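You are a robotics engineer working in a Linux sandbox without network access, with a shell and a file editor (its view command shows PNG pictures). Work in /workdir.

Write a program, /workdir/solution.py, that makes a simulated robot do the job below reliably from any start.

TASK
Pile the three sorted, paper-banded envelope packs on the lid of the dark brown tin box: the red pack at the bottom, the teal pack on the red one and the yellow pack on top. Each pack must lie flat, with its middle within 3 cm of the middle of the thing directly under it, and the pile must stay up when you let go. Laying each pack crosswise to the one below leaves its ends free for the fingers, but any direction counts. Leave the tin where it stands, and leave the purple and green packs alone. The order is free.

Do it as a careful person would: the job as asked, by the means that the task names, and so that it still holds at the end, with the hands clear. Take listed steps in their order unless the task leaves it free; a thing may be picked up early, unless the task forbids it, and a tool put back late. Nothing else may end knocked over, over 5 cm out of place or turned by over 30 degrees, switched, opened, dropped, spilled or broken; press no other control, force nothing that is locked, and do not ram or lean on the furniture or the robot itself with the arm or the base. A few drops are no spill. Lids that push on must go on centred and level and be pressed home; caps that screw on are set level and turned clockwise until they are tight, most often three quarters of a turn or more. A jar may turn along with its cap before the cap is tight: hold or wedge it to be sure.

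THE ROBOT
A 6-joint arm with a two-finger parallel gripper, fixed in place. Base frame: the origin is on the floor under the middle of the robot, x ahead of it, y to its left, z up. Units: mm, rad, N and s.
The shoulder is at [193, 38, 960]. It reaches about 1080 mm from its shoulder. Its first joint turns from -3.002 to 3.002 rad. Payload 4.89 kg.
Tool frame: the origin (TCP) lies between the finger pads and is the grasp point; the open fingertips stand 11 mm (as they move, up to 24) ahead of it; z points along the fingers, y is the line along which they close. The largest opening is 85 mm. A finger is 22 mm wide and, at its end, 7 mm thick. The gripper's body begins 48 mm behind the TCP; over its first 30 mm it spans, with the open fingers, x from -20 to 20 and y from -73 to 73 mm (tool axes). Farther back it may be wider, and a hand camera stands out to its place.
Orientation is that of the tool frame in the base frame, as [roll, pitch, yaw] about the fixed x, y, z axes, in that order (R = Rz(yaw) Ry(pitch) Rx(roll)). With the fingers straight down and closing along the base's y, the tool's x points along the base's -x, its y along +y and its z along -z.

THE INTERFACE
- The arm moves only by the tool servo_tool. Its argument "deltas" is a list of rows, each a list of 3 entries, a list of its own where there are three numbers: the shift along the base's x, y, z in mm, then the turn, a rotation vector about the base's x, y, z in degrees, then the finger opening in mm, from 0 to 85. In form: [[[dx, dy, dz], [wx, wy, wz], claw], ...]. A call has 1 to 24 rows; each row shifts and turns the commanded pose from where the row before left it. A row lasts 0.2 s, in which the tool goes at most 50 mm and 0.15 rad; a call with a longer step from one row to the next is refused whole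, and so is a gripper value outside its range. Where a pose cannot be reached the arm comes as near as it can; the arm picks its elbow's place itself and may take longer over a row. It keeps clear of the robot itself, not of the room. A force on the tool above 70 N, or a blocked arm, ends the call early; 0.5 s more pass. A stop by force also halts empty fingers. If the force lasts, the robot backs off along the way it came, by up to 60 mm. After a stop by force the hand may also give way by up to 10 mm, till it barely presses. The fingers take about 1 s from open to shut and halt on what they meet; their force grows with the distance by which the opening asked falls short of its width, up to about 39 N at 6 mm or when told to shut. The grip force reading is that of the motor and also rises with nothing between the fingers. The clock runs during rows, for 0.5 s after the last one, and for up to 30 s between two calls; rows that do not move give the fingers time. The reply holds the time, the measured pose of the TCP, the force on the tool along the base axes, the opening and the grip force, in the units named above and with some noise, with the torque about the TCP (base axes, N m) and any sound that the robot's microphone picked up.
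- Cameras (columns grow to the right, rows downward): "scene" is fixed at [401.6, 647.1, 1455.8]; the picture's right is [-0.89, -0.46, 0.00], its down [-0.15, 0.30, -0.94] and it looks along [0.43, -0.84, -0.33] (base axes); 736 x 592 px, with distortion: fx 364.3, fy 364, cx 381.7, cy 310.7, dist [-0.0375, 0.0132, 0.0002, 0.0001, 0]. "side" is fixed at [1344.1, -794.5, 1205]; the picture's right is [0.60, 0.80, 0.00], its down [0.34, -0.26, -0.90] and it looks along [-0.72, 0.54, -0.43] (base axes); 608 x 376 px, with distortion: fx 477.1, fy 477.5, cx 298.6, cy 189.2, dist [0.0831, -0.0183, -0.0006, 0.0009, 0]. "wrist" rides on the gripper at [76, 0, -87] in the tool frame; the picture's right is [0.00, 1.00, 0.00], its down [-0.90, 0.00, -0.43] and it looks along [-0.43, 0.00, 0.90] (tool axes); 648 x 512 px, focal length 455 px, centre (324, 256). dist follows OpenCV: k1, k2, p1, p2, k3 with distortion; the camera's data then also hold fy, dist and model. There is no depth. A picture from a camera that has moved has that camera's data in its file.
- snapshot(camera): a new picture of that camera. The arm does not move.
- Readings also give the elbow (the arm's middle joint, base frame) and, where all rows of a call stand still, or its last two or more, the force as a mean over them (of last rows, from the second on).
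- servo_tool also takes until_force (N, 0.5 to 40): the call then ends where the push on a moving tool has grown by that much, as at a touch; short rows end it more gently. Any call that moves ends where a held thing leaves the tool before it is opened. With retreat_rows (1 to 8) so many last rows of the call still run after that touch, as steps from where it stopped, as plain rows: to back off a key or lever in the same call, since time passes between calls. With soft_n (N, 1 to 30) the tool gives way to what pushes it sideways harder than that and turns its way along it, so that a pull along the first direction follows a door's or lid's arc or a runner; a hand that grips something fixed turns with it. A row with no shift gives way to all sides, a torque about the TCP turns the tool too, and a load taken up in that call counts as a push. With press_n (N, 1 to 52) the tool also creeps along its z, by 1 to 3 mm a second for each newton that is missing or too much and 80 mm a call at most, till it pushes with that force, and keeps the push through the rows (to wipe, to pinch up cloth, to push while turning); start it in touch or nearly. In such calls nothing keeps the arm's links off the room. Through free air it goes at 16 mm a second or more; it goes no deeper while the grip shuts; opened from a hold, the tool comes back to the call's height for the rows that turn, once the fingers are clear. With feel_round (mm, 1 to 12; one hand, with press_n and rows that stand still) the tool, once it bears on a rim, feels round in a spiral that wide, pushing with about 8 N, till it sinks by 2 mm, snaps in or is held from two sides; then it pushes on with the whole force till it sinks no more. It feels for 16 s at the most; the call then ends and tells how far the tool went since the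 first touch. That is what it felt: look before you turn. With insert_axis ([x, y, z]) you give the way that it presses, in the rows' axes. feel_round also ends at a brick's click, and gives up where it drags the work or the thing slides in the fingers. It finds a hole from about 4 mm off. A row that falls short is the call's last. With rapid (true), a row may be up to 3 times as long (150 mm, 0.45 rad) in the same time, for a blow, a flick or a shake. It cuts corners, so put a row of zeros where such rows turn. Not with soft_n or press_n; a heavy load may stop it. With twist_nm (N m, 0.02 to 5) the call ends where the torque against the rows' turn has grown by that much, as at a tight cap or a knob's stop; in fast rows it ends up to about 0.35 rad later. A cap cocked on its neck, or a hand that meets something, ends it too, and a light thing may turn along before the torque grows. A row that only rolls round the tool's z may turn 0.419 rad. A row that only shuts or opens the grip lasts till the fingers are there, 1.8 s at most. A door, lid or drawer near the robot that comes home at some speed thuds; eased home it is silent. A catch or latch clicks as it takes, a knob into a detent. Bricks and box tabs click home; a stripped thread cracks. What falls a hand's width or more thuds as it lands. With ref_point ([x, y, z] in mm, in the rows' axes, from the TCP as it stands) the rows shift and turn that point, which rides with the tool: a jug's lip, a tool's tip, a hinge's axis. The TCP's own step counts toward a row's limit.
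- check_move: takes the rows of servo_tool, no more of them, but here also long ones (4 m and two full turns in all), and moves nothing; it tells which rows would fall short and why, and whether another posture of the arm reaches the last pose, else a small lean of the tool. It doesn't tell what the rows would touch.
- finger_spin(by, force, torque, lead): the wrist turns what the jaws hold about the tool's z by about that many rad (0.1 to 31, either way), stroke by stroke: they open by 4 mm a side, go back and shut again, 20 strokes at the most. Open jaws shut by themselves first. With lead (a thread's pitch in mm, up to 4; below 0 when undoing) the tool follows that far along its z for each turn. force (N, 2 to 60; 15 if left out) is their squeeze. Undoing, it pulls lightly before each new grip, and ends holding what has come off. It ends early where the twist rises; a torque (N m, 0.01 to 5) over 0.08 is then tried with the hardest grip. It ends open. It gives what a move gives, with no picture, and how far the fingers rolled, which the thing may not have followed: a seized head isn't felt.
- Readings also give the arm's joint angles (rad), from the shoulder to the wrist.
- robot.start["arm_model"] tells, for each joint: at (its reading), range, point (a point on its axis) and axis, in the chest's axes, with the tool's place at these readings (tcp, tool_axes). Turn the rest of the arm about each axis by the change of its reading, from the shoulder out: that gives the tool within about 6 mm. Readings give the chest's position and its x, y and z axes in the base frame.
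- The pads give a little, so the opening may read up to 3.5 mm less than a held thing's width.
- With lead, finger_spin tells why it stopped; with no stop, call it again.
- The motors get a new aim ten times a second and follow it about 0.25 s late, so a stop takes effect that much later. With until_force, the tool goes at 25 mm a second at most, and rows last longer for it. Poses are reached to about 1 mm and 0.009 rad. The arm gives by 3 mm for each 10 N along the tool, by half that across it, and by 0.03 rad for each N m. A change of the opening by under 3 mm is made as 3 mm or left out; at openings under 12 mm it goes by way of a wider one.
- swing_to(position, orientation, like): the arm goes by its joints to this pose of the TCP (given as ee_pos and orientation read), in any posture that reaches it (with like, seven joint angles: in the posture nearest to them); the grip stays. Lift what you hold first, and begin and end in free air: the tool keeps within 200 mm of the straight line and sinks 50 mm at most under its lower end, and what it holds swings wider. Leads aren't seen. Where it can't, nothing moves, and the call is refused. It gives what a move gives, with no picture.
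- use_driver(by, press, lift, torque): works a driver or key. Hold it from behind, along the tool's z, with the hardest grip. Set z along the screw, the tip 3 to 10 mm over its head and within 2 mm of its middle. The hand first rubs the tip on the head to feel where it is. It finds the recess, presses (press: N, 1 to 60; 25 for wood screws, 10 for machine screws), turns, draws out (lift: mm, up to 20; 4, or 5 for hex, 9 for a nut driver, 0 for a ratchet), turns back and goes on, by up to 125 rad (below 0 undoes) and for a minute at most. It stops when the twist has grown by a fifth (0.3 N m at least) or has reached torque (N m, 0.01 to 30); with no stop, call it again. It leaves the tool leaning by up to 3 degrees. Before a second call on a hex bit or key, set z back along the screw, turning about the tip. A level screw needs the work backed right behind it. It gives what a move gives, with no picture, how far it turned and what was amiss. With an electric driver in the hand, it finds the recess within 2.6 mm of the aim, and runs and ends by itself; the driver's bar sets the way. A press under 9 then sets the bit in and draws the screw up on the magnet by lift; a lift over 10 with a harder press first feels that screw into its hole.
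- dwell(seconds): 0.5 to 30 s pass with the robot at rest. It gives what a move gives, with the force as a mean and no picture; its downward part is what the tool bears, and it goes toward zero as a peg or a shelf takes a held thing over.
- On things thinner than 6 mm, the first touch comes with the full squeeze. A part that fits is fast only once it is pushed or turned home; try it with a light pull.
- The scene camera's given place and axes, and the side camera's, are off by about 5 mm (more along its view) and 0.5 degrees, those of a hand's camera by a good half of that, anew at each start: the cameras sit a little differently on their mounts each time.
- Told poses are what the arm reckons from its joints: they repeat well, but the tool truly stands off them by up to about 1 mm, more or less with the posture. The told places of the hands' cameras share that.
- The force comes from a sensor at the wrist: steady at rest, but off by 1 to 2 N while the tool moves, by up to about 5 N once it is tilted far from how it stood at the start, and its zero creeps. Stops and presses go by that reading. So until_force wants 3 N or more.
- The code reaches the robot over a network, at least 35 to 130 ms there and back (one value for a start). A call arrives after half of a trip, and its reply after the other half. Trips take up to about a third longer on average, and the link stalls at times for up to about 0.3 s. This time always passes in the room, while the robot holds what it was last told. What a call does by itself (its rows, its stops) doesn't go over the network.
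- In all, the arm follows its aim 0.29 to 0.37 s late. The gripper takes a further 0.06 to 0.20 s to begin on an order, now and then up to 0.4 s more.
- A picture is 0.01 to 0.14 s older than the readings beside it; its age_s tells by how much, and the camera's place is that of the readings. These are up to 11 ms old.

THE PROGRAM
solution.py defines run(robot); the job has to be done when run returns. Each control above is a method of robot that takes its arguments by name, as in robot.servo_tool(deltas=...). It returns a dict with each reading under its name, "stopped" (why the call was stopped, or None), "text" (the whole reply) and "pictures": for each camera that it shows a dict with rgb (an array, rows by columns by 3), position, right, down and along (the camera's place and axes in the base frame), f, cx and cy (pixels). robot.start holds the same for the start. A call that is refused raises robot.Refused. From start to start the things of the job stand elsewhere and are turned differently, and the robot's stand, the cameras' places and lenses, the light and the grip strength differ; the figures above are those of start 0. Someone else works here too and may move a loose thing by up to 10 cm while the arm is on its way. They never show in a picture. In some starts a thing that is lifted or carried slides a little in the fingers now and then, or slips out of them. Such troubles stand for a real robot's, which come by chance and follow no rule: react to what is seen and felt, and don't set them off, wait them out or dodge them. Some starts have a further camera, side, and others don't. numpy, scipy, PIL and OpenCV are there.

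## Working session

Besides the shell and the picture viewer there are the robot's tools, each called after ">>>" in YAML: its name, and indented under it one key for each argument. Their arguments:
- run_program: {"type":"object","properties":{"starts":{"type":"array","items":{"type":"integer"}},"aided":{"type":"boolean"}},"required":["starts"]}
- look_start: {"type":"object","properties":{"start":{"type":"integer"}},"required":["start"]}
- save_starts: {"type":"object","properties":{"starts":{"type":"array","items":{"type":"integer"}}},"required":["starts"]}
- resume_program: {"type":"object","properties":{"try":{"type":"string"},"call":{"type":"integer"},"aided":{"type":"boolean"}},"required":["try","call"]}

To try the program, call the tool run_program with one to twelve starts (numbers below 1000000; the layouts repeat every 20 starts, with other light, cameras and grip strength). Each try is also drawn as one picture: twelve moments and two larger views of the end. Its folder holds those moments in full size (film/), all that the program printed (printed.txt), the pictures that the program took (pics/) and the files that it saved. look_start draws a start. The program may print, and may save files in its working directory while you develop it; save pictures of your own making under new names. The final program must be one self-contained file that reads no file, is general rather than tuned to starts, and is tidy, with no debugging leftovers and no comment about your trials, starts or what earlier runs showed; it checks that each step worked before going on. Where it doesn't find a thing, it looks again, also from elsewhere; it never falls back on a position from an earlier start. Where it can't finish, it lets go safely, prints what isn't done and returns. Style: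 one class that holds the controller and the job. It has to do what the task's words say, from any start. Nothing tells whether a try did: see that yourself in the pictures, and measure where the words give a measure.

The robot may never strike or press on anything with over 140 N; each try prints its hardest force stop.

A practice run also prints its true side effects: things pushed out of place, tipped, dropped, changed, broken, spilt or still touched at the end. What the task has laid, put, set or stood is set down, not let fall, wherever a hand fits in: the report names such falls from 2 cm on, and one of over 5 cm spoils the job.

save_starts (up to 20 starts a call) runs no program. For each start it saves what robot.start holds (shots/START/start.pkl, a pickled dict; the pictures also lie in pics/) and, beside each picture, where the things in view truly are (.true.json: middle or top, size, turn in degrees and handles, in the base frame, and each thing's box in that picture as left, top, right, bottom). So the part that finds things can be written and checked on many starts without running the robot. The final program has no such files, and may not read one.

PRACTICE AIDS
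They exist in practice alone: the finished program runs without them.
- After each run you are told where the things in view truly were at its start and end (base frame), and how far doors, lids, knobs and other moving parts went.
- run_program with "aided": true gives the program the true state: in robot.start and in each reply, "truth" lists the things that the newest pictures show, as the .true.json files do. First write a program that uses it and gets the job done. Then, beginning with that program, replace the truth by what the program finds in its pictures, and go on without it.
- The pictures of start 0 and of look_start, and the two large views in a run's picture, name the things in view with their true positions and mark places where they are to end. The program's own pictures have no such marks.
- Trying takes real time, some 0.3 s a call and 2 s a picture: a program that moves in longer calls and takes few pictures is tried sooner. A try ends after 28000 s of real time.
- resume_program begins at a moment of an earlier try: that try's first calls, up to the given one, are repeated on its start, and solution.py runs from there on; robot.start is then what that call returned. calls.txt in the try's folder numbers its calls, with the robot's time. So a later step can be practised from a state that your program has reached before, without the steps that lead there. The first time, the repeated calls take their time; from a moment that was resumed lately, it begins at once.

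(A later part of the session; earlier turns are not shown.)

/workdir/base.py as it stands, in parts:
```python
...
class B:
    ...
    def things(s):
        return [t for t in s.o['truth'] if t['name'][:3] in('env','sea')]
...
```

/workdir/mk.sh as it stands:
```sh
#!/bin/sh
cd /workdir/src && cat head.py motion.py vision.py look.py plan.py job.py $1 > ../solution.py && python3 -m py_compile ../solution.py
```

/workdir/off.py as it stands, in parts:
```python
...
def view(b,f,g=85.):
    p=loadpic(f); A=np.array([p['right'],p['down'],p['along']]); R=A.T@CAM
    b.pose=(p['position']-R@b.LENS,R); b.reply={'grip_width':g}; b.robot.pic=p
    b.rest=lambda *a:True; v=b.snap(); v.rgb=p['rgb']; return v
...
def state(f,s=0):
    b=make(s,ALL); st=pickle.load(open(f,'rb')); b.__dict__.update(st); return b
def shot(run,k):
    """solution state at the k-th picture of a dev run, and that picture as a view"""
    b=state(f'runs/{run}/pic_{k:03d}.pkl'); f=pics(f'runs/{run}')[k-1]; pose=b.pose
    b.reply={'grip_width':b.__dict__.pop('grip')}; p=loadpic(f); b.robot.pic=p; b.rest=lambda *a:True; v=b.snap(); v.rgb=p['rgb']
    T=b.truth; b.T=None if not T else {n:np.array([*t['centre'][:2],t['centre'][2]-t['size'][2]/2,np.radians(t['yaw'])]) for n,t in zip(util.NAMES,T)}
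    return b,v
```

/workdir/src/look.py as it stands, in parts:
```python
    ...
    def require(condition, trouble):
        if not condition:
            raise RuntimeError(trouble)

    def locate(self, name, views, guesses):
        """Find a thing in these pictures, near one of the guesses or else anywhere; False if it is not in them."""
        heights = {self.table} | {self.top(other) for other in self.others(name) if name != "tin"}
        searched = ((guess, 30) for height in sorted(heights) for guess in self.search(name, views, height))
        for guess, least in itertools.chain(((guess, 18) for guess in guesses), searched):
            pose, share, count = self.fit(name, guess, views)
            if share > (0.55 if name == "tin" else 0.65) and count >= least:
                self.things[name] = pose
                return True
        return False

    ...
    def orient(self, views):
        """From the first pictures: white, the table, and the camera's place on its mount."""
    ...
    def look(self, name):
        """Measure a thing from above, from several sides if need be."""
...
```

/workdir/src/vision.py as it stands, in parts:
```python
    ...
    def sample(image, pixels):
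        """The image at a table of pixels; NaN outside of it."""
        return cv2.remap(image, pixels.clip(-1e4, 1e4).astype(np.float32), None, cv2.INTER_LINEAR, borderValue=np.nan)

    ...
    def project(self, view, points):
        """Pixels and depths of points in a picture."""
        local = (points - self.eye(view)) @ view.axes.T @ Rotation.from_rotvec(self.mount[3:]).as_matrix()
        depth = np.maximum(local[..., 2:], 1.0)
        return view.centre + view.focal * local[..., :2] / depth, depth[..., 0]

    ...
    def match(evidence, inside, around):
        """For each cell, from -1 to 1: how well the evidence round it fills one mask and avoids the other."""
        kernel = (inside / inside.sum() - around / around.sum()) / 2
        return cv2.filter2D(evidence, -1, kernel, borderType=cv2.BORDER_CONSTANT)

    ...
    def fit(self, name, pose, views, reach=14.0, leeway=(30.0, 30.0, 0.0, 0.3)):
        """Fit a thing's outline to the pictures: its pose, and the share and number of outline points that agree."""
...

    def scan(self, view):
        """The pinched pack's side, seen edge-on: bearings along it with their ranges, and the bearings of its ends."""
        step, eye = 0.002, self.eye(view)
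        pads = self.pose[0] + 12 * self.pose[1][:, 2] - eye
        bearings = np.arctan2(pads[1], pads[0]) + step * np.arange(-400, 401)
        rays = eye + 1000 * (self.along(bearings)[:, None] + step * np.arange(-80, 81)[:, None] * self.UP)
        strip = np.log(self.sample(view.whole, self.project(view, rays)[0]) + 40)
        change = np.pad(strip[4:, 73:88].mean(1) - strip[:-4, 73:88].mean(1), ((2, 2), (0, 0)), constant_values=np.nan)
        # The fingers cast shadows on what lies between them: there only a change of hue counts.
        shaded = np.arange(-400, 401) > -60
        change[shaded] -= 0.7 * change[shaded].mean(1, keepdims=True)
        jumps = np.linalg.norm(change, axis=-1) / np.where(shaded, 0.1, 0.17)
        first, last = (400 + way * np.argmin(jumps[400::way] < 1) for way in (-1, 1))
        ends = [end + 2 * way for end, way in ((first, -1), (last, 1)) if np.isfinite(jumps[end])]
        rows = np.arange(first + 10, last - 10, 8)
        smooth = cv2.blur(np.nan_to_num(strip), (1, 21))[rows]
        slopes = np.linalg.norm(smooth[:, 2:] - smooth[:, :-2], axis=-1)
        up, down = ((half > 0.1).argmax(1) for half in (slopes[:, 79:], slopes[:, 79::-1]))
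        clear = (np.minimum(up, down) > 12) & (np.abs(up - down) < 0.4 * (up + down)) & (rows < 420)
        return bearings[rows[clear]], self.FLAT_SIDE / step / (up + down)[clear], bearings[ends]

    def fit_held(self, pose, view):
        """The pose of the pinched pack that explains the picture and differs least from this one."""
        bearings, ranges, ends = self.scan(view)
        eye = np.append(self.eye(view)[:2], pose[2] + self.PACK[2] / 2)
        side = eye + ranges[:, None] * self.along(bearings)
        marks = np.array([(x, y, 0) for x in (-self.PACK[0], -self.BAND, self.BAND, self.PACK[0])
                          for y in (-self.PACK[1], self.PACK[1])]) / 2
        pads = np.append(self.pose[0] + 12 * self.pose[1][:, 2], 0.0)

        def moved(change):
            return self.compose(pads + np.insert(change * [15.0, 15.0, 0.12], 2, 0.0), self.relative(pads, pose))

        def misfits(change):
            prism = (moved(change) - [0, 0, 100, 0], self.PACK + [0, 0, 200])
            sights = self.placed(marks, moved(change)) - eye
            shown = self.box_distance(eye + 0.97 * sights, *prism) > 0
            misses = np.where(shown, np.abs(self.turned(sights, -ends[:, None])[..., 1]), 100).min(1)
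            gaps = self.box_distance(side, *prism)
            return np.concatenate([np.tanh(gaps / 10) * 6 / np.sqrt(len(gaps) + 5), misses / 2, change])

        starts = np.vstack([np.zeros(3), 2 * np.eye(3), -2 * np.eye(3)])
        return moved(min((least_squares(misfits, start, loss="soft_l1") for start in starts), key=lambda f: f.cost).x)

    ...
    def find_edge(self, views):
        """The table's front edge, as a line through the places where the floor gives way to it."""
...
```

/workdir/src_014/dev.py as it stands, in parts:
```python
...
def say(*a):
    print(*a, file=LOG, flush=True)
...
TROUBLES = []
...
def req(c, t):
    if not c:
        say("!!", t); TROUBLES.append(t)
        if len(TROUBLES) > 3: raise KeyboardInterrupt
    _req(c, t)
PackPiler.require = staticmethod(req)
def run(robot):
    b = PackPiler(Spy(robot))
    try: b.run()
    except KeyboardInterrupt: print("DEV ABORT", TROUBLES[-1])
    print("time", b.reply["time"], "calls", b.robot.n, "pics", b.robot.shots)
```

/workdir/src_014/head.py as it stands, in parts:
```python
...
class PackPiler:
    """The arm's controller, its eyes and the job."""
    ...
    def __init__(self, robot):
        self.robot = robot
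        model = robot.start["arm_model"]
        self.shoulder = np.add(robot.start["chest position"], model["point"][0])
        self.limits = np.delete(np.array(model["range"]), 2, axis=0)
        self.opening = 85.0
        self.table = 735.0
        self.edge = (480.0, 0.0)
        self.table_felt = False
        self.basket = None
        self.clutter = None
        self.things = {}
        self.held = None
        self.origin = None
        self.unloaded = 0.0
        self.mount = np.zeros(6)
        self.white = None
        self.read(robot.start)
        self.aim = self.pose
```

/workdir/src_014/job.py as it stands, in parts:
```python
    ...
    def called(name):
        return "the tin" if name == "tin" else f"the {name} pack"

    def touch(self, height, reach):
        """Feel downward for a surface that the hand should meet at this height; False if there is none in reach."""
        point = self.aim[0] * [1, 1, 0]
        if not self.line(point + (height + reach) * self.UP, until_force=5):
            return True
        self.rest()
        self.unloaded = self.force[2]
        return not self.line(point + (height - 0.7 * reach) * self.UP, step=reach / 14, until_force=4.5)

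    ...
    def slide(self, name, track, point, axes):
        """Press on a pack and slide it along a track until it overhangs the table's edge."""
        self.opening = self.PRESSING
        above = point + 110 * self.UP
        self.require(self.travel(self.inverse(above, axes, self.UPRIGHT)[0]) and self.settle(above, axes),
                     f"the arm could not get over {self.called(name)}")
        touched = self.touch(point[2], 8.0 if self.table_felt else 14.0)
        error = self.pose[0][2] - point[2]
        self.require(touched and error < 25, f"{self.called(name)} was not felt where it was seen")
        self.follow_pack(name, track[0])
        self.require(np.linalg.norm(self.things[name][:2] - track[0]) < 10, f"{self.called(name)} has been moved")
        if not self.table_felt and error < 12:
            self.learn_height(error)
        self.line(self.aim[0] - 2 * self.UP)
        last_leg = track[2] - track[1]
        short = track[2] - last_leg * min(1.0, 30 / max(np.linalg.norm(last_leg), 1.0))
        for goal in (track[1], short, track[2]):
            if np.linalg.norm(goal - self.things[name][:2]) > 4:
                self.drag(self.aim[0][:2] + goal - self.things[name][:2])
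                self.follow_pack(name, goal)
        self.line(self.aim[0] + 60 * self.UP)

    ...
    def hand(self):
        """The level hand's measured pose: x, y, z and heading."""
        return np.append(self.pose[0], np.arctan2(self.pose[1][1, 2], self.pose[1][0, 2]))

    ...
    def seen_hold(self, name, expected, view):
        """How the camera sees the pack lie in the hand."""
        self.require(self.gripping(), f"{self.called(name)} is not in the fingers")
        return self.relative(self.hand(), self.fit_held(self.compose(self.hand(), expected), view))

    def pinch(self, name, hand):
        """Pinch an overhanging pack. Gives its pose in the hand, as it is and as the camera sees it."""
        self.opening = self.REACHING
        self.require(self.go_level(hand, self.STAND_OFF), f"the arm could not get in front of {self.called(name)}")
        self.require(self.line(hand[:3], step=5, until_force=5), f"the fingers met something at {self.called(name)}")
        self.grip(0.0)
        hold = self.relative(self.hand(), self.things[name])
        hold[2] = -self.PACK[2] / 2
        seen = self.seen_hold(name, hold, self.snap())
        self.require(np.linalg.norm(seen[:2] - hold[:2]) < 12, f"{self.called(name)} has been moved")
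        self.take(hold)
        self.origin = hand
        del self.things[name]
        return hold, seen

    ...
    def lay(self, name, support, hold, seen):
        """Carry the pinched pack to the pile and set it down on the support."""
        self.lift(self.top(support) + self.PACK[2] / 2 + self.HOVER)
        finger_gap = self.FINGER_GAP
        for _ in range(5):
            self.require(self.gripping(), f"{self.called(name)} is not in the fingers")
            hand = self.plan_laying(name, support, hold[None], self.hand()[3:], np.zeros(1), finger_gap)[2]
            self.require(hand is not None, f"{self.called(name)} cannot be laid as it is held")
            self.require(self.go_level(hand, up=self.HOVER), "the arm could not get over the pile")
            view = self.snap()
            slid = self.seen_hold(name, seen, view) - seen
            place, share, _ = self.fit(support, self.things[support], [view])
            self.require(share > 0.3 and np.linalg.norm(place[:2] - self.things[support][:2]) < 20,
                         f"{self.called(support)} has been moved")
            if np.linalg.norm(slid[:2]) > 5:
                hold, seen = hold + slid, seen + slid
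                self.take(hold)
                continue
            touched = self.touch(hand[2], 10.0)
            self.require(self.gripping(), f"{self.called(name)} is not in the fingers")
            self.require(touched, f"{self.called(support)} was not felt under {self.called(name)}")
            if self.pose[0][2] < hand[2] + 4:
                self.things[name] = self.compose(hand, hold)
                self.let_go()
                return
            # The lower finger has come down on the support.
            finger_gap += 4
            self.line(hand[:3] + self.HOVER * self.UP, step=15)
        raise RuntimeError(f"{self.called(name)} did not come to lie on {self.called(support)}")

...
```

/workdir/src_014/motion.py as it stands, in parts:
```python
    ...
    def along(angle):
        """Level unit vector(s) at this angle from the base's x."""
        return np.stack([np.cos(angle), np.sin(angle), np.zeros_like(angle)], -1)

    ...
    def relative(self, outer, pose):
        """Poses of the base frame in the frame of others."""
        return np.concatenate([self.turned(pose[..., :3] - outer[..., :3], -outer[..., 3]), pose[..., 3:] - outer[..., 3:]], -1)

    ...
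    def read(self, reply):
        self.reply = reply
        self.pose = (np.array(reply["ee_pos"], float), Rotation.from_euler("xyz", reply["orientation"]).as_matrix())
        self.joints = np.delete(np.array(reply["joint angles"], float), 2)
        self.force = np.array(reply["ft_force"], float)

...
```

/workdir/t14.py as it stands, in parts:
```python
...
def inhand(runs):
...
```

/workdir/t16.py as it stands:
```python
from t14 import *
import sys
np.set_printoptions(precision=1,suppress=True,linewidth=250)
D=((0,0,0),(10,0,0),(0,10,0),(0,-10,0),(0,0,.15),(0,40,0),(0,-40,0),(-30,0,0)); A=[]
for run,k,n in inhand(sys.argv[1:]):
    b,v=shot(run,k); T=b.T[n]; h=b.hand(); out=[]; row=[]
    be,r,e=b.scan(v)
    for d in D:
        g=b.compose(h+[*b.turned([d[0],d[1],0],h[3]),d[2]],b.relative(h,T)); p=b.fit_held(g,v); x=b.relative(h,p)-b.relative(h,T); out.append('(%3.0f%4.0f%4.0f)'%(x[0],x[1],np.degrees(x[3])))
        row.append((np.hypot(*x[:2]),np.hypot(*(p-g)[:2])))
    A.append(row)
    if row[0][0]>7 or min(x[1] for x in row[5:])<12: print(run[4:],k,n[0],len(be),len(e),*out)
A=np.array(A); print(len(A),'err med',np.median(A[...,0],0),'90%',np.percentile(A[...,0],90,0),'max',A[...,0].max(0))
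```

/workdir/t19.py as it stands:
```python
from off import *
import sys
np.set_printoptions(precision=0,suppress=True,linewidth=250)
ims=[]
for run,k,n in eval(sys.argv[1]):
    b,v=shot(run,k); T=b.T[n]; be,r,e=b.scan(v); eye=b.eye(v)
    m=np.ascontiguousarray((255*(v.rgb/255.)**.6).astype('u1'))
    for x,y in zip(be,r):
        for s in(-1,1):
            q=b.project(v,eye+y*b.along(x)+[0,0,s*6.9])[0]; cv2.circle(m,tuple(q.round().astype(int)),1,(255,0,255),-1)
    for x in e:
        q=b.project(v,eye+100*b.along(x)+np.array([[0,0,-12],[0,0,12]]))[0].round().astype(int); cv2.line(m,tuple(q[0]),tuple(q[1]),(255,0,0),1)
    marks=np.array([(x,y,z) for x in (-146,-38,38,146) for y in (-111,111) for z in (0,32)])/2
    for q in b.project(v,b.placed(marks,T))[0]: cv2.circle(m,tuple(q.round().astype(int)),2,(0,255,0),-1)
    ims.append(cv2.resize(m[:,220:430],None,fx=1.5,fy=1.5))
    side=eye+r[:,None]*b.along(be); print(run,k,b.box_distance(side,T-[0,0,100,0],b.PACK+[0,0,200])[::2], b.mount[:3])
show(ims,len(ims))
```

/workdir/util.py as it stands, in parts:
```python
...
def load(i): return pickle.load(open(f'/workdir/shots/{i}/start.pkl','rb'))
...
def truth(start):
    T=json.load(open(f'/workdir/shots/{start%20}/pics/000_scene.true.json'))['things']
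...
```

```bash
cd /workdir; cat > t22.py <<'E'
from t14 import *
import sys,pickle
np.set_printoptions(precision=1,suppress=True,linewidth=250)
for run in sys.argv[1:]:
    last=None
    for run,k,n in inhand([run]):
        b=state(f'runs/{run}/pic_{k:03d}.pkl'); t=b.truth[util.NAMES.index(n)]
        T=np.array([*t['centre'],np.radians(t['yaw'])]); r=b.relative(b.hand(),T)
        if last is not None and last[0]==k-1:
            d=r-last[1]
            if np.linalg.norm(d[:3])>2.5: print(run,k,n,'hold',last[1][:3],'moved',d[:3],round(np.degrees(d[3])),'tilt',t['tilt'],'grip',b.grip if not callable(b.grip) else '')
        last=(k,r)
E
python3 t22.py $(ls runs | grep '^01[234]'); cat runs/014_start10/calls.txt | sed -n 168,172p | cut -c1-400; ls runs/014_start10 | grep -v pkl
```

```text
013_start1 22 teal hold [53.5 53.6  0.7] moved [2.3 2.1 0.3] -1 tilt 0 grip 15.6
014_start10 11 red hold [43.9 57.5 -0.2] moved [2.6 1.3 0.3] -1 tilt 0 grip 15.7
014_start10 24 teal hold [84.6  9.3 -0.3] moved [ 3.   4.6 -0.4] 2 tilt 0 grip 15.7
014_start10 35 yellow hold [ 76.8 -20.1  -0.4] moved [ 17.5   4.5 -22.2] -1 tilt 17 grip 17.3
014_start11 22 teal hold [83.6 18.7 -0.7] moved [-0.9  6.   0.2] 4 tilt 0 grip 15.7
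014_start8 22 teal hold [81.6 -9.9 -0.4] moved [2.8 3.4 0.5] 1 tilt 0 grip 15.7
014_start9 11 red hold [53.  52.6 -0.5] moved [ 1.3 -6.3  1.2] -3 tilt 0 grip 15.6
168 284.0 s servo_tool
169 286.9 s servo_tool
170 290.8 s servo_tool
171 291.7 s servo_tool
172 292.6 s servo_tool
calls.txt
film
film.png
log.txt
pics
printed.txt
solution.py
```

```bash
cd /workdir; python3 - <<'E'
p='src/vision.py'; s=open(p).read()
old=s[s.index('    def scan(self'):s.index('    def fit_held(self')]
new='''    def scan(self, name, view):
        """The pinched pack's side, seen edge-on: bearings along it with their ranges, and the bearings of its ends."""
        step, eye = 0.002, self.eye(view)
        pads = self.pose[0] + 12 * self.pose[1][:, 2] - eye
        bearings = np.arctan2(pads[1], pads[0]) + step * np.arange(-400, 401)
        rays = self.along(bearings)[:, None] + step * np.arange(-80, 81)[:, None] * self.UP
        pixels = self.project(view, eye + 1000 * rays)[0]
        strip = np.log(self.sample(view.whole, pixels) + 40)
        core = strip[:, 73:88].mean(1)
        jumps = np.pad(np.linalg.norm(core[4:] - core[:-4], axis=-1), 2, constant_values=np.nan)
        # Between the fingers, a jump with the pack's colour on both sides is only the edge of a shadow.
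        tint = self.sample(self.tint(view, name), pixels[:, 73:88]).mean(1)
        shadows = (np.minimum(np.roll(tint, 8), np.roll(tint, -8)) > 0.4) & (np.arange(801) > 340)
        first = 400 - np.argmin(((jumps < 0.17) | shadows)[400::-1])
        last = 400 + np.argmin(jumps[400:] < 0.17)
        ends = [end + 2 * way for end, way in ((first, -1), (last, 1)) if np.isfinite(jumps[end]) and not shadows[end]]
        rows = np.arange(first + 10, min(last - 10, 420), 8)
        smooth = cv2.blur(np.nan_to_num(strip), (1, 21))[rows]
        edges = np.linalg.norm(smooth[:, 2:] - smooth[:, :-2], axis=-1) > 0.1
        up, down = edges[:, 79:].argmax(1), edges[:, 79::-1].argmax(1)
        clear = np.minimum(up, down) > 8
        return bearings[rows[clear]], self.FLAT_SIDE / step / (up + down)[clear], bearings[ends]

'''
s=s.replace(old,new)
s=s.replace("def fit_held(self, pose, view)","def fit_held(self, name, pose, view)").replace("self.scan(view)","self.scan(name, view)")
open(p,'w').write(s)
p='src/job.py'; s=open(p).read()
s=s.replace("self.fit_held(self.compose","self.fit_held(name, self.compose")
open(p,'w').write(s)
E
sed -i 's/b.scan(v)/b.scan(n,v)/; s/b.fit_held(g,v)/b.fit_held(n,g,v)/' t16.py t19.py; python3 t16.py $(ls runs | grep '^01[234]')
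```

```text
start0 34 y 46 0 (  1   0   0) (  1   0  -0) (  1  10   0) (  1 -10   0) (  1   5   3) (  1  15   1) (  1 -31  -0) (  1  -6   1)
start2 33 y 14 1 ( -8   7   0) ( -0   1   1) ( -7   7   0) ( -8   7   1) (-14  12   8) ( -7   7  -0) ( -9   7   1) ( -8   7   0)
start2 34 y 14 1 ( -7   7   1) ( -7   7   2) ( -6   7   0) (-12  10   5) (-12  10   8) ( -6   7  -0) ( -7   7   1) ( -7   6   0)
start3 34 y 49 0 ( -1   1   1) ( -1   1   0) ( -1  10   1) ( -1  -9   1) ( -2   5   3) ( -2  16   1) ( -1 -30   0) ( -2  -4   1)
start10 35 y 40 0 (  9   3   0) ( 10  -0  -0) (  7  12   0) ( 11  -6   0) (  8   7   2) (  5  20  -0) ( 14 -17   0) (  5  16   1)
start10 36 y 43 0 (  8   2  -0) (  9  -1  -1) (  6   9  -1) ( 10  -7  -0) (  7   5   1) (  5  14  -1) ( 13 -16  -0) (  6  10   0)
start12 19 r 18 1 (  7  -3  -2) (  8  -3  -2) (  8  -3  -2) (  7  -3  -2) ( -3   1   6) (  8  -3  -2) (  7  -3  -1) (  6  -2  -1)
start12 36 r 19 1 (  8  -2  -2) (  9  -3  -3) (  9  -3  -2) (  8  -2  -2) ( -3   1   6) (  9  -3  -3) (  7  -3  -2) (  6  -2  -1)
126 err med [2.5 2.4 2.7 2.6 3.5 2.6 2.8 2.7] 90% [ 5.5  6.2  7.3  6.5 11.8 14.9  6.7  6.5] max [10.4  9.9 13.5 17.6 18.6 35.9 31.1 36.7]
```

```bash
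cd /workdir; cat > t23.py <<'E'
from t14 import *
import sys
np.set_printoptions(precision=2,suppress=True,linewidth=250)
A=[]
S=inhand(sys.argv[1:])
for i,(run,k,n) in enumerate(S):
    if (run,k-1,n) not in S: continue
    b,v=shot(run,k); sup={'red':'tin','teal':'red','yellow':'teal'}[n]; p=b.things[sup]
    L=(2.,2.,0.,.03); row=[b.fit(sup,p,[v],6.,L)[1]]
    for r in (30,60):
        for a in range(0,360,60):
            row.append(b.fit(sup,p+[*(r*b.along(np.radians(a))),0],[v],6.,L)[1])
    A.append(row)
    if row[0]<.6: print(run,k,sup,row[0],b.fit(sup,p,[v],6.,L)[2])
A=np.array(A); print(len(A)); 
for t in (.2,.3,.4,.5): print(t,(A[:,0]<t).mean(),(A[:,1:7]<t).mean(),(A[:,7:]<t).mean())
E
python3 t23.py $(ls runs | grep '^01[234]')
```

```text
012_start0 13 tin 0.13333333333333333 2
012_start1 13 tin 0.16666666666666666 3
013_start2 22 red 0.4742268041237113 46
014_start10 35 teal 0.5517241379310345 48
014_start8 22 red 0.48514851485148514 49
58
0.2 0.034482758620689655 0.1867816091954023 0.5977011494252874
0.3 0.034482758620689655 0.29310344827586204 0.7442528735632183
0.4 0.034482758620689655 0.41379310344827586 0.8362068965517241
0.5 0.06896551724137931 0.5287356321839081 0.9396551724137931
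```

```bash
cd /workdir; python3 - <<'E'
p='src/job.py'; s=open(p).read()
s=s.replace('''            place, share, _ = self.fit(support, self.things[support], [view])
            self.require(share > 0.3 and np.linalg.norm(place[:2] - self.things[support][:2]) < 20,
                         f"{self.called(support)} has been moved")
''','''            share = self.fit(support, self.things[support], [view], reach=6.0, leeway=(2.0, 2.0, 0.0, 0.03))[1]
            self.doubt(share > 0.35, f"{self.called(support)} seems to have been moved from under the hand")
''')
s=s.replace('''        self.require(np.linalg.norm(seen[:2] - hold[:2]) < 12, f"{self.called(name)} has been moved")
''','''        self.doubt(np.linalg.norm(seen[:2] - hold[:2]) < 15, f"{self.called(name)} seems to have been moved at the edge")
''')
s=s.replace("8.0 if self.table_felt else 14.0","8.0 if self.table_felt else 20.0")
s=s.replace("if not self.table_felt and error < 12:","if not self.table_felt and error < 14:")
s=s.replace("step=reach / 14, until_force=4.5","step=0.7, until_force=4.5")
open(p,'w').write(s)
p='src/look.py'; s=open(p).read()
s=s.replace('''    def locate(self''','''    def doubt(self, condition, trouble):
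        """Like require, for a sign that can mislead: it is heeded once, and then the view from above decides."""
        if not condition and trouble not in self.doubts:
            self.doubts.add(trouble)
            raise RuntimeError(trouble)

    def locate(self''')
open(p,'w').write(s)
p='src/head.py'; s=open(p).read()
s=s.replace("        self.held = None\n","        self.doubts = set()\n        self.held = None\n")
open(p,'w').write(s)
p='src/dev.py'; s=open(p).read()
s=s.replace("PackPiler.require = staticmethod(req)\n","""PackPiler.require = staticmethod(req)
_doubt = PackPiler.doubt
def doubt(self, c, t):
    if not c: say("!? ", t)
    _doubt(self, c, t)
PackPiler.doubt = doubt
""")
s=s.replace("len(TROUBLES) > 3","len(TROUBLES) > 4")
open(p,'w').write(s)
E
./mk.sh dev.py; cat > t24.py <<'E'
from off import *
import sys
for run in sys.argv[1:]:
    V=[shot(run,k) for k in range(1,6)]; b=V[0][0]; T=V[-1][0].T; V=[v for _,v in V]
    t=time.time(); b.orient(V); b.find_edge(V); out=[]
    for n in b.ORDER+('tin',):
        ok=b.locate(n,V,[b.things[n]] if n in b.things else []); out.append(round(float(np.linalg.norm(b.things[n][:2]-T[n][:2])),1) if ok else None)
    print(run,out,round(b.table,1),round(time.time()-t,1))
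E
python3 t24.py $(ls runs | grep '^01[34]')
```

```text
013_start0 [0.8, 1.5, 0.4, 1.0] 732.7 2.6
013_start1 [2.2, 1.6, 2.3, 2.3] 734.0 2.4
013_start2 [0.3, 1.4, 0.3, 1.3] 739.7 2.1
013_start3 [1.0, 1.3, 1.3, 2.6] 737.0 1.8
013_start4 [1.8, 3.2, 1.7, 3.2] 735.7 1.9
013_start5 [0.1, 0.6, 0.8, 0.9] 734.2 1.9
014_start10 [1.4, 1.4, 1.7, 2.4] 728.5 1.9
014_start11 [1.8, 2.7, 1.7, 2.0] 732.8 2.0
014_start12 [0.4, 0.9, 0.3, 1.4] 741.0 1.9
014_start13 [1.0, 1.8, 1.4, 0.2] 735.1 1.9
014_start14 [3.0, 3.1, 5.0, 3.7] 742.5 1.8
014_start15 [0.2, 1.1, 0.5, 0.4] 732.6 1.8
014_start16 [0.6, 0.3, 0.4, 0.5] 738.3 1.8
014_start4 [1.6, 3.1, 1.5, 3.2] 735.7 1.9
014_start6 [0.7, 2.4, 0.4, 0.4] 736.5 1.9
014_start7 [0.8, 1.2, 0.8, 1.2] 730.9 2.2
014_start8 [0.9, 1.3, 1.0, 1.7] 736.4 2.0
014_start9 [1.1, 1.4, 1.1, 0.9] 735.6 1.8
```

>>> run_program:
  starts: [7,8,12,13,14,16,17,18,19,20,22,24]
  aided: true

```text
start 7: the program ran to its end; ended at 342 s after 196 calls; force stops 0; side effects: none; picture: runs/015_start7/film.png
truly, at the start (base frame, mm): envelope pack middle [730.0, 89.0, 743.0], turned 0.0 degrees; sealed keepsake tin middle [829.0, -87.0, 782.0], turned 145.0 degrees; envelope pack middle [848.0, -265.0, 743.0], turned 0.0 degrees; envelope pack middle [747.0, 225.0, 743.0], turned 0.0 degrees
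truly, at the end (base frame, mm): envelope pack middle [821.0, -96.0, 838.0], turned 32.0 degrees; sealed keepsake tin middle [829.0, -87.0, 782.0], turned 145.0 degrees; envelope pack middle [815.0, -89.0, 854.0], turned -7.0 degrees; envelope pack middle [816.0, -76.0, 870.0], turned -61.0 degrees; black caddy cup middle [937.0, 197.0, 827.0], turned -90.0 degrees
truly, parts that move: turning tool caddy basket turns from 0 (shut) to 360 (open) degrees: -0 at the start, -0 to -0 on the way, -0 at the end
Done: the red pack lies 12 mm from the middle of the tin.
Done: the teal pack lies 9 mm from the middle of the red pack.
Done: the yellow pack lies 13 mm from the middle of the teal pack.
time 342.3 calls 196 pics 40

start 8: the program ran to its end; ended at 335 s after 194 calls; force stops 0; side effects: none; picture: runs/015_start8/film.png
truly, at the start (base frame, mm): envelope pack middle [795.0, -145.0, 743.0], turned 0.0 degrees; sealed keepsake tin middle [729.0, -352.0, 782.0], turned 32.0 degrees; envelope pack middle [672.0, -582.0, 743.0], turned 0.0 degrees; envelope pack middle [686.0, 66.0, 743.0], turned 0.0 degrees
truly, at the end (base frame, mm): envelope pack middle [725.0, -343.0, 838.0], turned 7.0 degrees; sealed keepsake tin middle [729.0, -352.0, 782.0], turned 32.0 degrees; envelope pack middle [723.0, -332.0, 854.0], turned -42.0 degrees; envelope pack middle [727.0, -325.0, 870.0], turned -96.0 degrees
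truly, parts that move: turning tool caddy basket turns from 0 (shut) to 360 (open) degrees: -0 at the start, -0 to -0 on the way, -0 at the end
Done: the red pack lies 9 mm from the middle of the tin.
Done: the teal pack lies 10 mm from the middle of the red pack.
Done: the yellow pack lies 9 mm from the middle of the teal pack.
time 335.2 calls 194 pics 39

start 12: the program ran to its end; ended at 333 s after 185 calls; force stops 0; side effects: none; picture: runs/015_start12/film.png
truly, at the start (base frame, mm): envelope pack middle [661.0, -192.0, 743.0], turned 0.0 degrees; sealed keepsake tin middle [750.0, -357.0, 782.0], turned 162.0 degrees; envelope pack middle [655.0, -508.0, 743.0], turned 0.0 degrees; envelope pack middle [765.0, 34.0, 743.0], turned 0.0 degrees; felt pen middle [935.0, 282.0, 860.0], turned -90.0 degrees; black caddy cup middle [937.0, 197.0, 827.0], turned -90.0 degrees
truly, at the end (base frame, mm): envelope pack middle [750.0, -362.0, 838.0], turned 28.0 degrees; sealed keepsake tin middle [750.0, -357.0, 782.0], turned 162.0 degrees; envelope pack middle [744.0, -347.0, 854.0], turned 5.0 degrees; envelope pack middle [743.0, -336.0, 870.0], turned -50.0 degrees
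truly, parts that move: turning tool caddy basket turns from 0 (shut) to 360 (open) degrees: -0 at the start, -0 to -0 on the way, -0 at the end
Done: the red pack lies 6 mm from the middle of the tin.
Done: the teal pack lies 16 mm from the middle of the red pack.
Done: the yellow pack lies 11 mm from the middle of the teal pack.
time 332.5 calls 185 pics 38

start 13: the program ran to its end; ended at 328 s after 197 calls; force stops 0; side effects: none; picture: runs/015_start13/film.png
truly, at the start (base frame, mm): envelope pack middle [813.0, -266.0, 743.0], turned 0.0 degrees; sealed keepsake tin middle [713.0, -451.0, 782.0], turned 159.0 degrees; envelope pack middle [673.0, -679.0, 743.0], turned 0.0 degrees; envelope pack middle [709.0, -81.0, 743.0], turned 0.0 degrees
truly, at the end (base frame, mm): envelope pack middle [693.0, -442.0, 838.0], turned 20.0 degrees; sealed keepsake tin middle [713.0, -451.0, 782.0], turned 159.0 degrees; envelope pack middle [689.0, -430.0, 854.0], turned -5.0 degrees; envelope pack middle [690.0, -420.0, 870.0], turned -54.0 degrees
truly, parts that move: turning tool caddy basket turns from 0 (shut) to 360 (open) degrees: -0 at the start, -0 to -0 on the way, -0 at the end
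Done: the red pack lies 22 mm from the middle of the tin.
Done: the teal pack lies 12 mm from the middle of the red pack.
Done: the yellow pack lies 12 mm from the middle of the teal pack.
time 327.9 calls 197 pics 40

start 14: the program ran to its end; ended at 353 s after 207 calls; force stops 0; side effects: none; picture: runs/015_start14/film.png
truly, at the start (base frame, mm): envelope pack middle [662.0, -7.0, 743.0], turned 0.0 degrees; sealed keepsake tin middle [774.0, -161.0, 782.0], turned 24.0 degrees; envelope pack middle [702.0, -317.0, 743.0], turned 0.0 degrees; envelope pack middle [850.0, 98.0, 743.0], turned 0.0 degrees; black caddy cup middle [887.0, 247.0, 827.0], turned -90.0 degrees; felt pen middle [885.0, 332.0, 860.0], turned -90.0 degrees; felt pen middle [894.0, 384.0, 860.0], turned -91.0 degrees; felt pen middle [937.0, 322.0, 860.0], turned -91.0 degrees; black caddy cup middle [916.0, 353.0, 827.0], turned -90.0 degrees; turning tool caddy basket middle [954.0, 285.0, 804.0], turned to -0.0 degrees (shut 0.0, open 360.0); black caddy cup middle [993.0, 218.0, 827.0], turned -90.0 degrees
truly, at the end (base frame, mm): envelope pack middle [770.0, -153.0, 838.0], turned -87.0 degrees; sealed keepsake tin middle [774.0, -161.0, 782.0], turned 24.0 degrees; envelope pack middle [768.0, -152.0, 854.0], turned 58.0 degrees; envelope pack middle [763.0, -145.0, 870.0], turned 7.0 degrees
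truly, parts that move: turning tool caddy basket turns from 0 (shut) to 360 (open) degrees: -0 at the start, -0 to -0 on the way, -0 at the end
Done: the red pack lies 9 mm from the middle of the tin.
Done: the teal pack lies 2 mm from the middle of the red pack.
Done: the yellow pack lies 8 mm from the middle of the teal pack.
time 352.6 calls 207 pics 41

start 16: the program ran to its end; ended at 380 s after 213 calls; force stops 0; side effects: none; picture: runs/015_start16/film.png
truly, at the start (base frame, mm): envelope pack middle [828.0, -127.0, 743.0], turned 0.0 degrees; sealed keepsake tin middle [672.0, -399.0, 782.0], turned 127.0 degrees; envelope pack middle [843.0, -506.0, 743.0], turned 0.0 degrees; envelope pack middle [722.0, 7.0, 743.0], turned 0.0 degrees
truly, at the end (base frame, mm): envelope pack middle [667.0, -401.0, 838.0], turned 12.0 degrees; sealed keepsake tin middle [672.0, -399.0, 782.0], turned 127.0 degrees; envelope pack middle [663.0, -388.0, 854.0], turned -30.0 degrees; envelope pack middle [668.0, -380.0, 870.0], turned -87.0 degrees
truly, parts that move: turning tool caddy basket turns from 0 (shut) to 360 (open) degrees: -0 at the start, -0 to -0 on the way, -0 at the end
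Done: the red pack lies 6 mm from the middle of the tin.
Done: the teal pack lies 13 mm from the middle of the red pack.
Done: the yellow pack lies 10 mm from the middle of the teal pack.
time 379.3 calls 213 pics 43

start 17: the program ran to its end; ended at 341 s after 203 calls; force stops 0; side effects: none; picture: runs/015_start17/film.png
truly, at the start (base frame, mm): envelope pack middle [724.0, -29.0, 743.0], turned 0.0 degrees; sealed keepsake tin middle [818.0, -186.0, 782.0], turned -32.0 degrees; envelope pack middle [855.0, -350.0, 743.0], turned 0.0 degrees; envelope pack middle [733.0, 251.0, 743.0], turned 0.0 degrees
truly, at the end (base frame, mm): envelope pack middle [813.0, -195.0, 838.0], turned 28.0 degrees; sealed keepsake tin middle [818.0, -186.0, 782.0], turned -32.0 degrees; envelope pack middle [808.0, -187.0, 854.0], turned -5.0 degrees; envelope pack middle [810.0, -180.0, 870.0], turned -62.0 degrees
truly, parts that move: turning tool caddy basket turns from 0 (shut) to 360 (open) degrees: -0 at the start, -0 to -0 on the way, -0 at the end
Done: the red pack lies 11 mm from the middle of the tin.
Done: the teal pack lies 8 mm from the middle of the red pack.
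Done: the yellow pack lies 8 mm from the middle of the teal pack.
time 341.3 calls 203 pics 41

start 18: the program ran to its end; ended at 336 s after 201 calls; force stops 0; side effects: none; picture: runs/015_start18/film.png
truly, at the start (base frame, mm): envelope pack middle [663.0, -262.0, 743.0], turned 0.0 degrees; sealed keepsake tin middle [852.0, -370.0, 782.0], turned 110.0 degrees; envelope pack middle [741.0, -527.0, 743.0], turned 0.0 degrees; envelope pack middle [830.0, -154.0, 743.0], turned 0.0 degrees
truly, at the end (base frame, mm): envelope pack middle [850.0, -370.0, 838.0], turned 47.0 degrees; sealed keepsake tin middle [852.0, -370.0, 782.0], turned 110.0 degrees; envelope pack middle [844.0, -362.0, 854.0], turned 15.0 degrees; envelope pack middle [842.0, -351.0, 870.0], turned -28.0 degrees
truly, parts that move: turning tool caddy basket turns from 0 (shut) to 360 (open) degrees: -0 at the start, -0 to -0 on the way, -0 at the end
Done: the red pack lies 1 mm from the middle of the tin.
Done: the teal pack lies 10 mm from the middle of the red pack.
Done: the yellow pack lies 11 mm from the middle of the teal pack.
time 336.0 calls 201 pics 40

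start 19: the program ran to its end; ended at 341 s after 190 calls; force stops 0; side effects: none; picture: runs/015_start19/film.png
truly, at the start (base frame, mm): envelope pack middle [711.0, 71.0, 743.0], turned 0.0 degrees; sealed keepsake tin middle [797.0, -145.0, 782.0], turned -28.0 degrees; envelope pack middle [738.0, -292.0, 743.0], turned 0.0 degrees; envelope pack middle [740.0, 339.0, 743.0], turned 0.0 degrees
truly, at the end (base frame, mm): envelope pack middle [790.0, -153.0, 838.0], turned 34.0 degrees; sealed keepsake tin middle [797.0, -145.0, 782.0], turned -28.0 degrees; envelope pack middle [783.0, -145.0, 854.0], turned 0.0 degrees; envelope pack middle [783.0, -135.0, 870.0], turned -50.0 degrees
truly, parts that move: turning tool caddy basket turns from 0 (shut) to 360 (open) degrees: -0 at the start, -0 to -0 on the way, -0 at the end
Done: the red pack lies 11 mm from the middle of the tin.
Done: the teal pack lies 10 mm from the middle of the red pack.
Done: the yellow pack lies 11 mm from the middle of the teal pack.
time 341.2 calls 190 pics 39

start 20: the program ran to its end; ended at 345 s after 198 calls; force stops 0; side effects: none; picture: runs/015_start20/film.png
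truly, at the start (base frame, mm): envelope pack middle [905.0, -206.0, 743.0], turned 0.0 degrees; sealed keepsake tin middle [800.0, -364.0, 782.0], turned -111.0 degrees; envelope pack middle [729.0, -634.0, 743.0], turned 0.0 degrees; envelope pack middle [834.0, 47.0, 743.0], turned 0.0 degrees
truly, at the end (base frame, mm): envelope pack middle [799.0, -361.0, 838.0], turned 18.0 degrees; sealed keepsake tin middle [800.0, -364.0, 782.0], turned -111.0 degrees; envelope pack middle [794.0, -350.0, 854.0], turned -22.0 degrees; envelope pack middle [797.0, -342.0, 870.0], turned -73.0 degrees
truly, parts that move: turning tool caddy basket turns from 0 (shut) to 360 (open) degrees: -0 at the start, -0 to -0 on the way, -0 at the end
Done: the red pack lies 3 mm from the middle of the tin.
Done: the teal pack lies 11 mm from the middle of the red pack.
Done: the yellow pack lies 9 mm from the middle of the teal pack.
time 345.3 calls 198 pics 40

start 22: the program ran to its end; ended at 336 s after 197 calls; force stops 0; side effects: none; picture: runs/015_start22/film.png
truly, at the start (base frame, mm): envelope pack middle [833.0, -182.0, 743.0], turned 0.0 degrees; sealed keepsake tin middle [725.0, -379.0, 782.0], turned -19.0 degrees; envelope pack middle [747.0, -601.0, 743.0], turned 0.0 degrees; envelope pack middle [805.0, -11.0, 743.0], turned 0.0 degrees
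truly, at the end (base frame, mm): envelope pack middle [720.0, -389.0, 838.0], turned 26.0 degrees; sealed keepsake tin middle [725.0, -379.0, 782.0], turned -19.0 degrees; envelope pack middle [714.0, -374.0, 854.0], turned 3.0 degrees; envelope pack middle [714.0, -365.0, 870.0], turned -47.0 degrees
truly, parts that move: turning tool caddy basket turns from 0 (shut) to 360 (open) degrees: -0 at the start, -0 to -0 on the way, -0 at the end
Done: the red pack lies 11 mm from the middle of the tin.
Done: the teal pack lies 14 mm from the middle of the red pack.
Done: the yellow pack lies 11 mm from the middle of the teal pack.
time 335.6 calls 197 pics 40

start 24: the program ran to its end; ended at 357 s after 201 calls; force stops 0; side effects: none; picture: runs/015_start24/film.png
truly, at the start (base frame, mm): envelope pack middle [868.0, -177.0, 743.0], turned 0.0 degrees; sealed keepsake tin middle [811.0, -349.0, 782.0], turned -153.0 degrees; envelope pack middle [787.0, -615.0, 743.0], turned 0.0 degrees; envelope pack middle [672.0, -62.0, 743.0], turned 0.0 degrees
truly, at the end (base frame, mm): envelope pack middle [807.0, -342.0, 838.0], turned -88.0 degrees; sealed keepsake tin middle [811.0, -349.0, 782.0], turned -153.0 degrees; envelope pack middle [792.0, -343.0, 854.0], turned 15.0 degrees; envelope pack middle [791.0, -338.0, 870.0], turned -50.0 degrees
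truly, parts that move: turning tool caddy basket turns from 0 (shut) to 360 (open) degrees: -0 at the start, -0 to -0 on the way, -0 at the end
Done: the red pack lies 7 mm from the middle of the tin.
Done: the teal pack lies 14 mm from the middle of the red pack.
Done: the yellow pack lies 6 mm from the middle of the teal pack.
time 357.0 calls 201 pics 40
```

```bash
cd /workdir; python3 t22.py $(ls runs | grep '^015'); cat > t25.py <<'E'
import re,sys,numpy as np
for run in sys.argv[1:]:
    cur=None; last=None; touched=set()
    for l in open(f'runs/{run}/log.txt'):
        m=re.match(r'>> (slide|pinch|lay|nudge) (\w+)',l)
        if m: cur=m.group(2); touched.add(cur)
        if l.startswith('!'): print(run,l.strip())
        if 'truth' in l:
            P=re.findall(r'\[ *(-?\d+) +(-?\d+) +(-?\d+)\] y(-?\d+) t(\d+)',l)
            if len(P)!=4: continue
            P=np.array(P,float)
            if last is not None:
                for n,a,b in zip(('red','tin','teal','yellow'),last,P):
                    if n not in touched and np.abs(a-b).max()>2: print(run,l.split()[1],n,a,b)
            last=P; touched={cur}
E
python3 t25.py $(ls runs | grep '^01[345]') | grep -v '^014.*!!'; python3 -c "
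import pickle;s=pickle.load(open('shots/0/start.pkl','rb'));print(s['text'][:1500])"
```

```text
015_start22 11 red hold [44.9 60.1  0.5] moved [-0.4 -4.9 -0.1] -1 tilt 0 grip 15.6
015_start8 33 yellow hold [ 52.8 -56.6   0.5] moved [-0.7 -3.1 -0.4] -1 tilt 0 grip 15.7
013_start4 !! the arm could not get in front of the teal pack
013_start4 !! the arm could not get in front of the teal pack
013_start4 !! the arm could not get in front of the teal pack
013_start4 !! the arm could not get in front of the teal pack
013_start5 !! the arm could not get in front of the teal pack
time: 0.0
ee_pos: [310.2, -384.6, 1039.8]
orientation: [3.142, 0.0, 3.141]
ft_force: [0.0, 0.0, 0.0]
torque: [0.0, 0.0, 0.0]
grip_width: 85.2
grip_force: 0.1
joint angles: [-1.29, -0.094, 0.0, 1.927, 1.833, 1.571, -1.29]
elbow: [56.0, 40.0, 1382.9]
chest position: [-0.1, -0.1, 960.0]
chest axes: [[1.0, 0.0, 0.0], [0.0, 1.0, 0.0], [0.0, 0.0, 1.0]]
```

```bash
cd /workdir; cat > t26.py <<'E'
import re,sys,numpy as np,util
for run in sys.argv[1:]:
    s=int(run.split('start')[1]); T=util.truth(s)
    for l in open(f'runs/{run}/log.txt'):
        if 'truth' in l:
            P=re.findall(r'\[ *(-?\d+) +(-?\d+) +(-?\d+)\] y(-?\d+) t(\d+)',l)
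            if len(P)!=4: continue
            P=np.array(P,float); d=[np.abs(T[n][:2]-p[:2]).max() for n,p in zip(util.NAMES,P)]
            if max(d)>2: print(run,l.split()[1],d)
            break
E
python3 t26.py $(ls runs | grep '^01[345]'); ./mk.sh; wc solution.py
```

```text
 1117  7641 65040 solution.py
```

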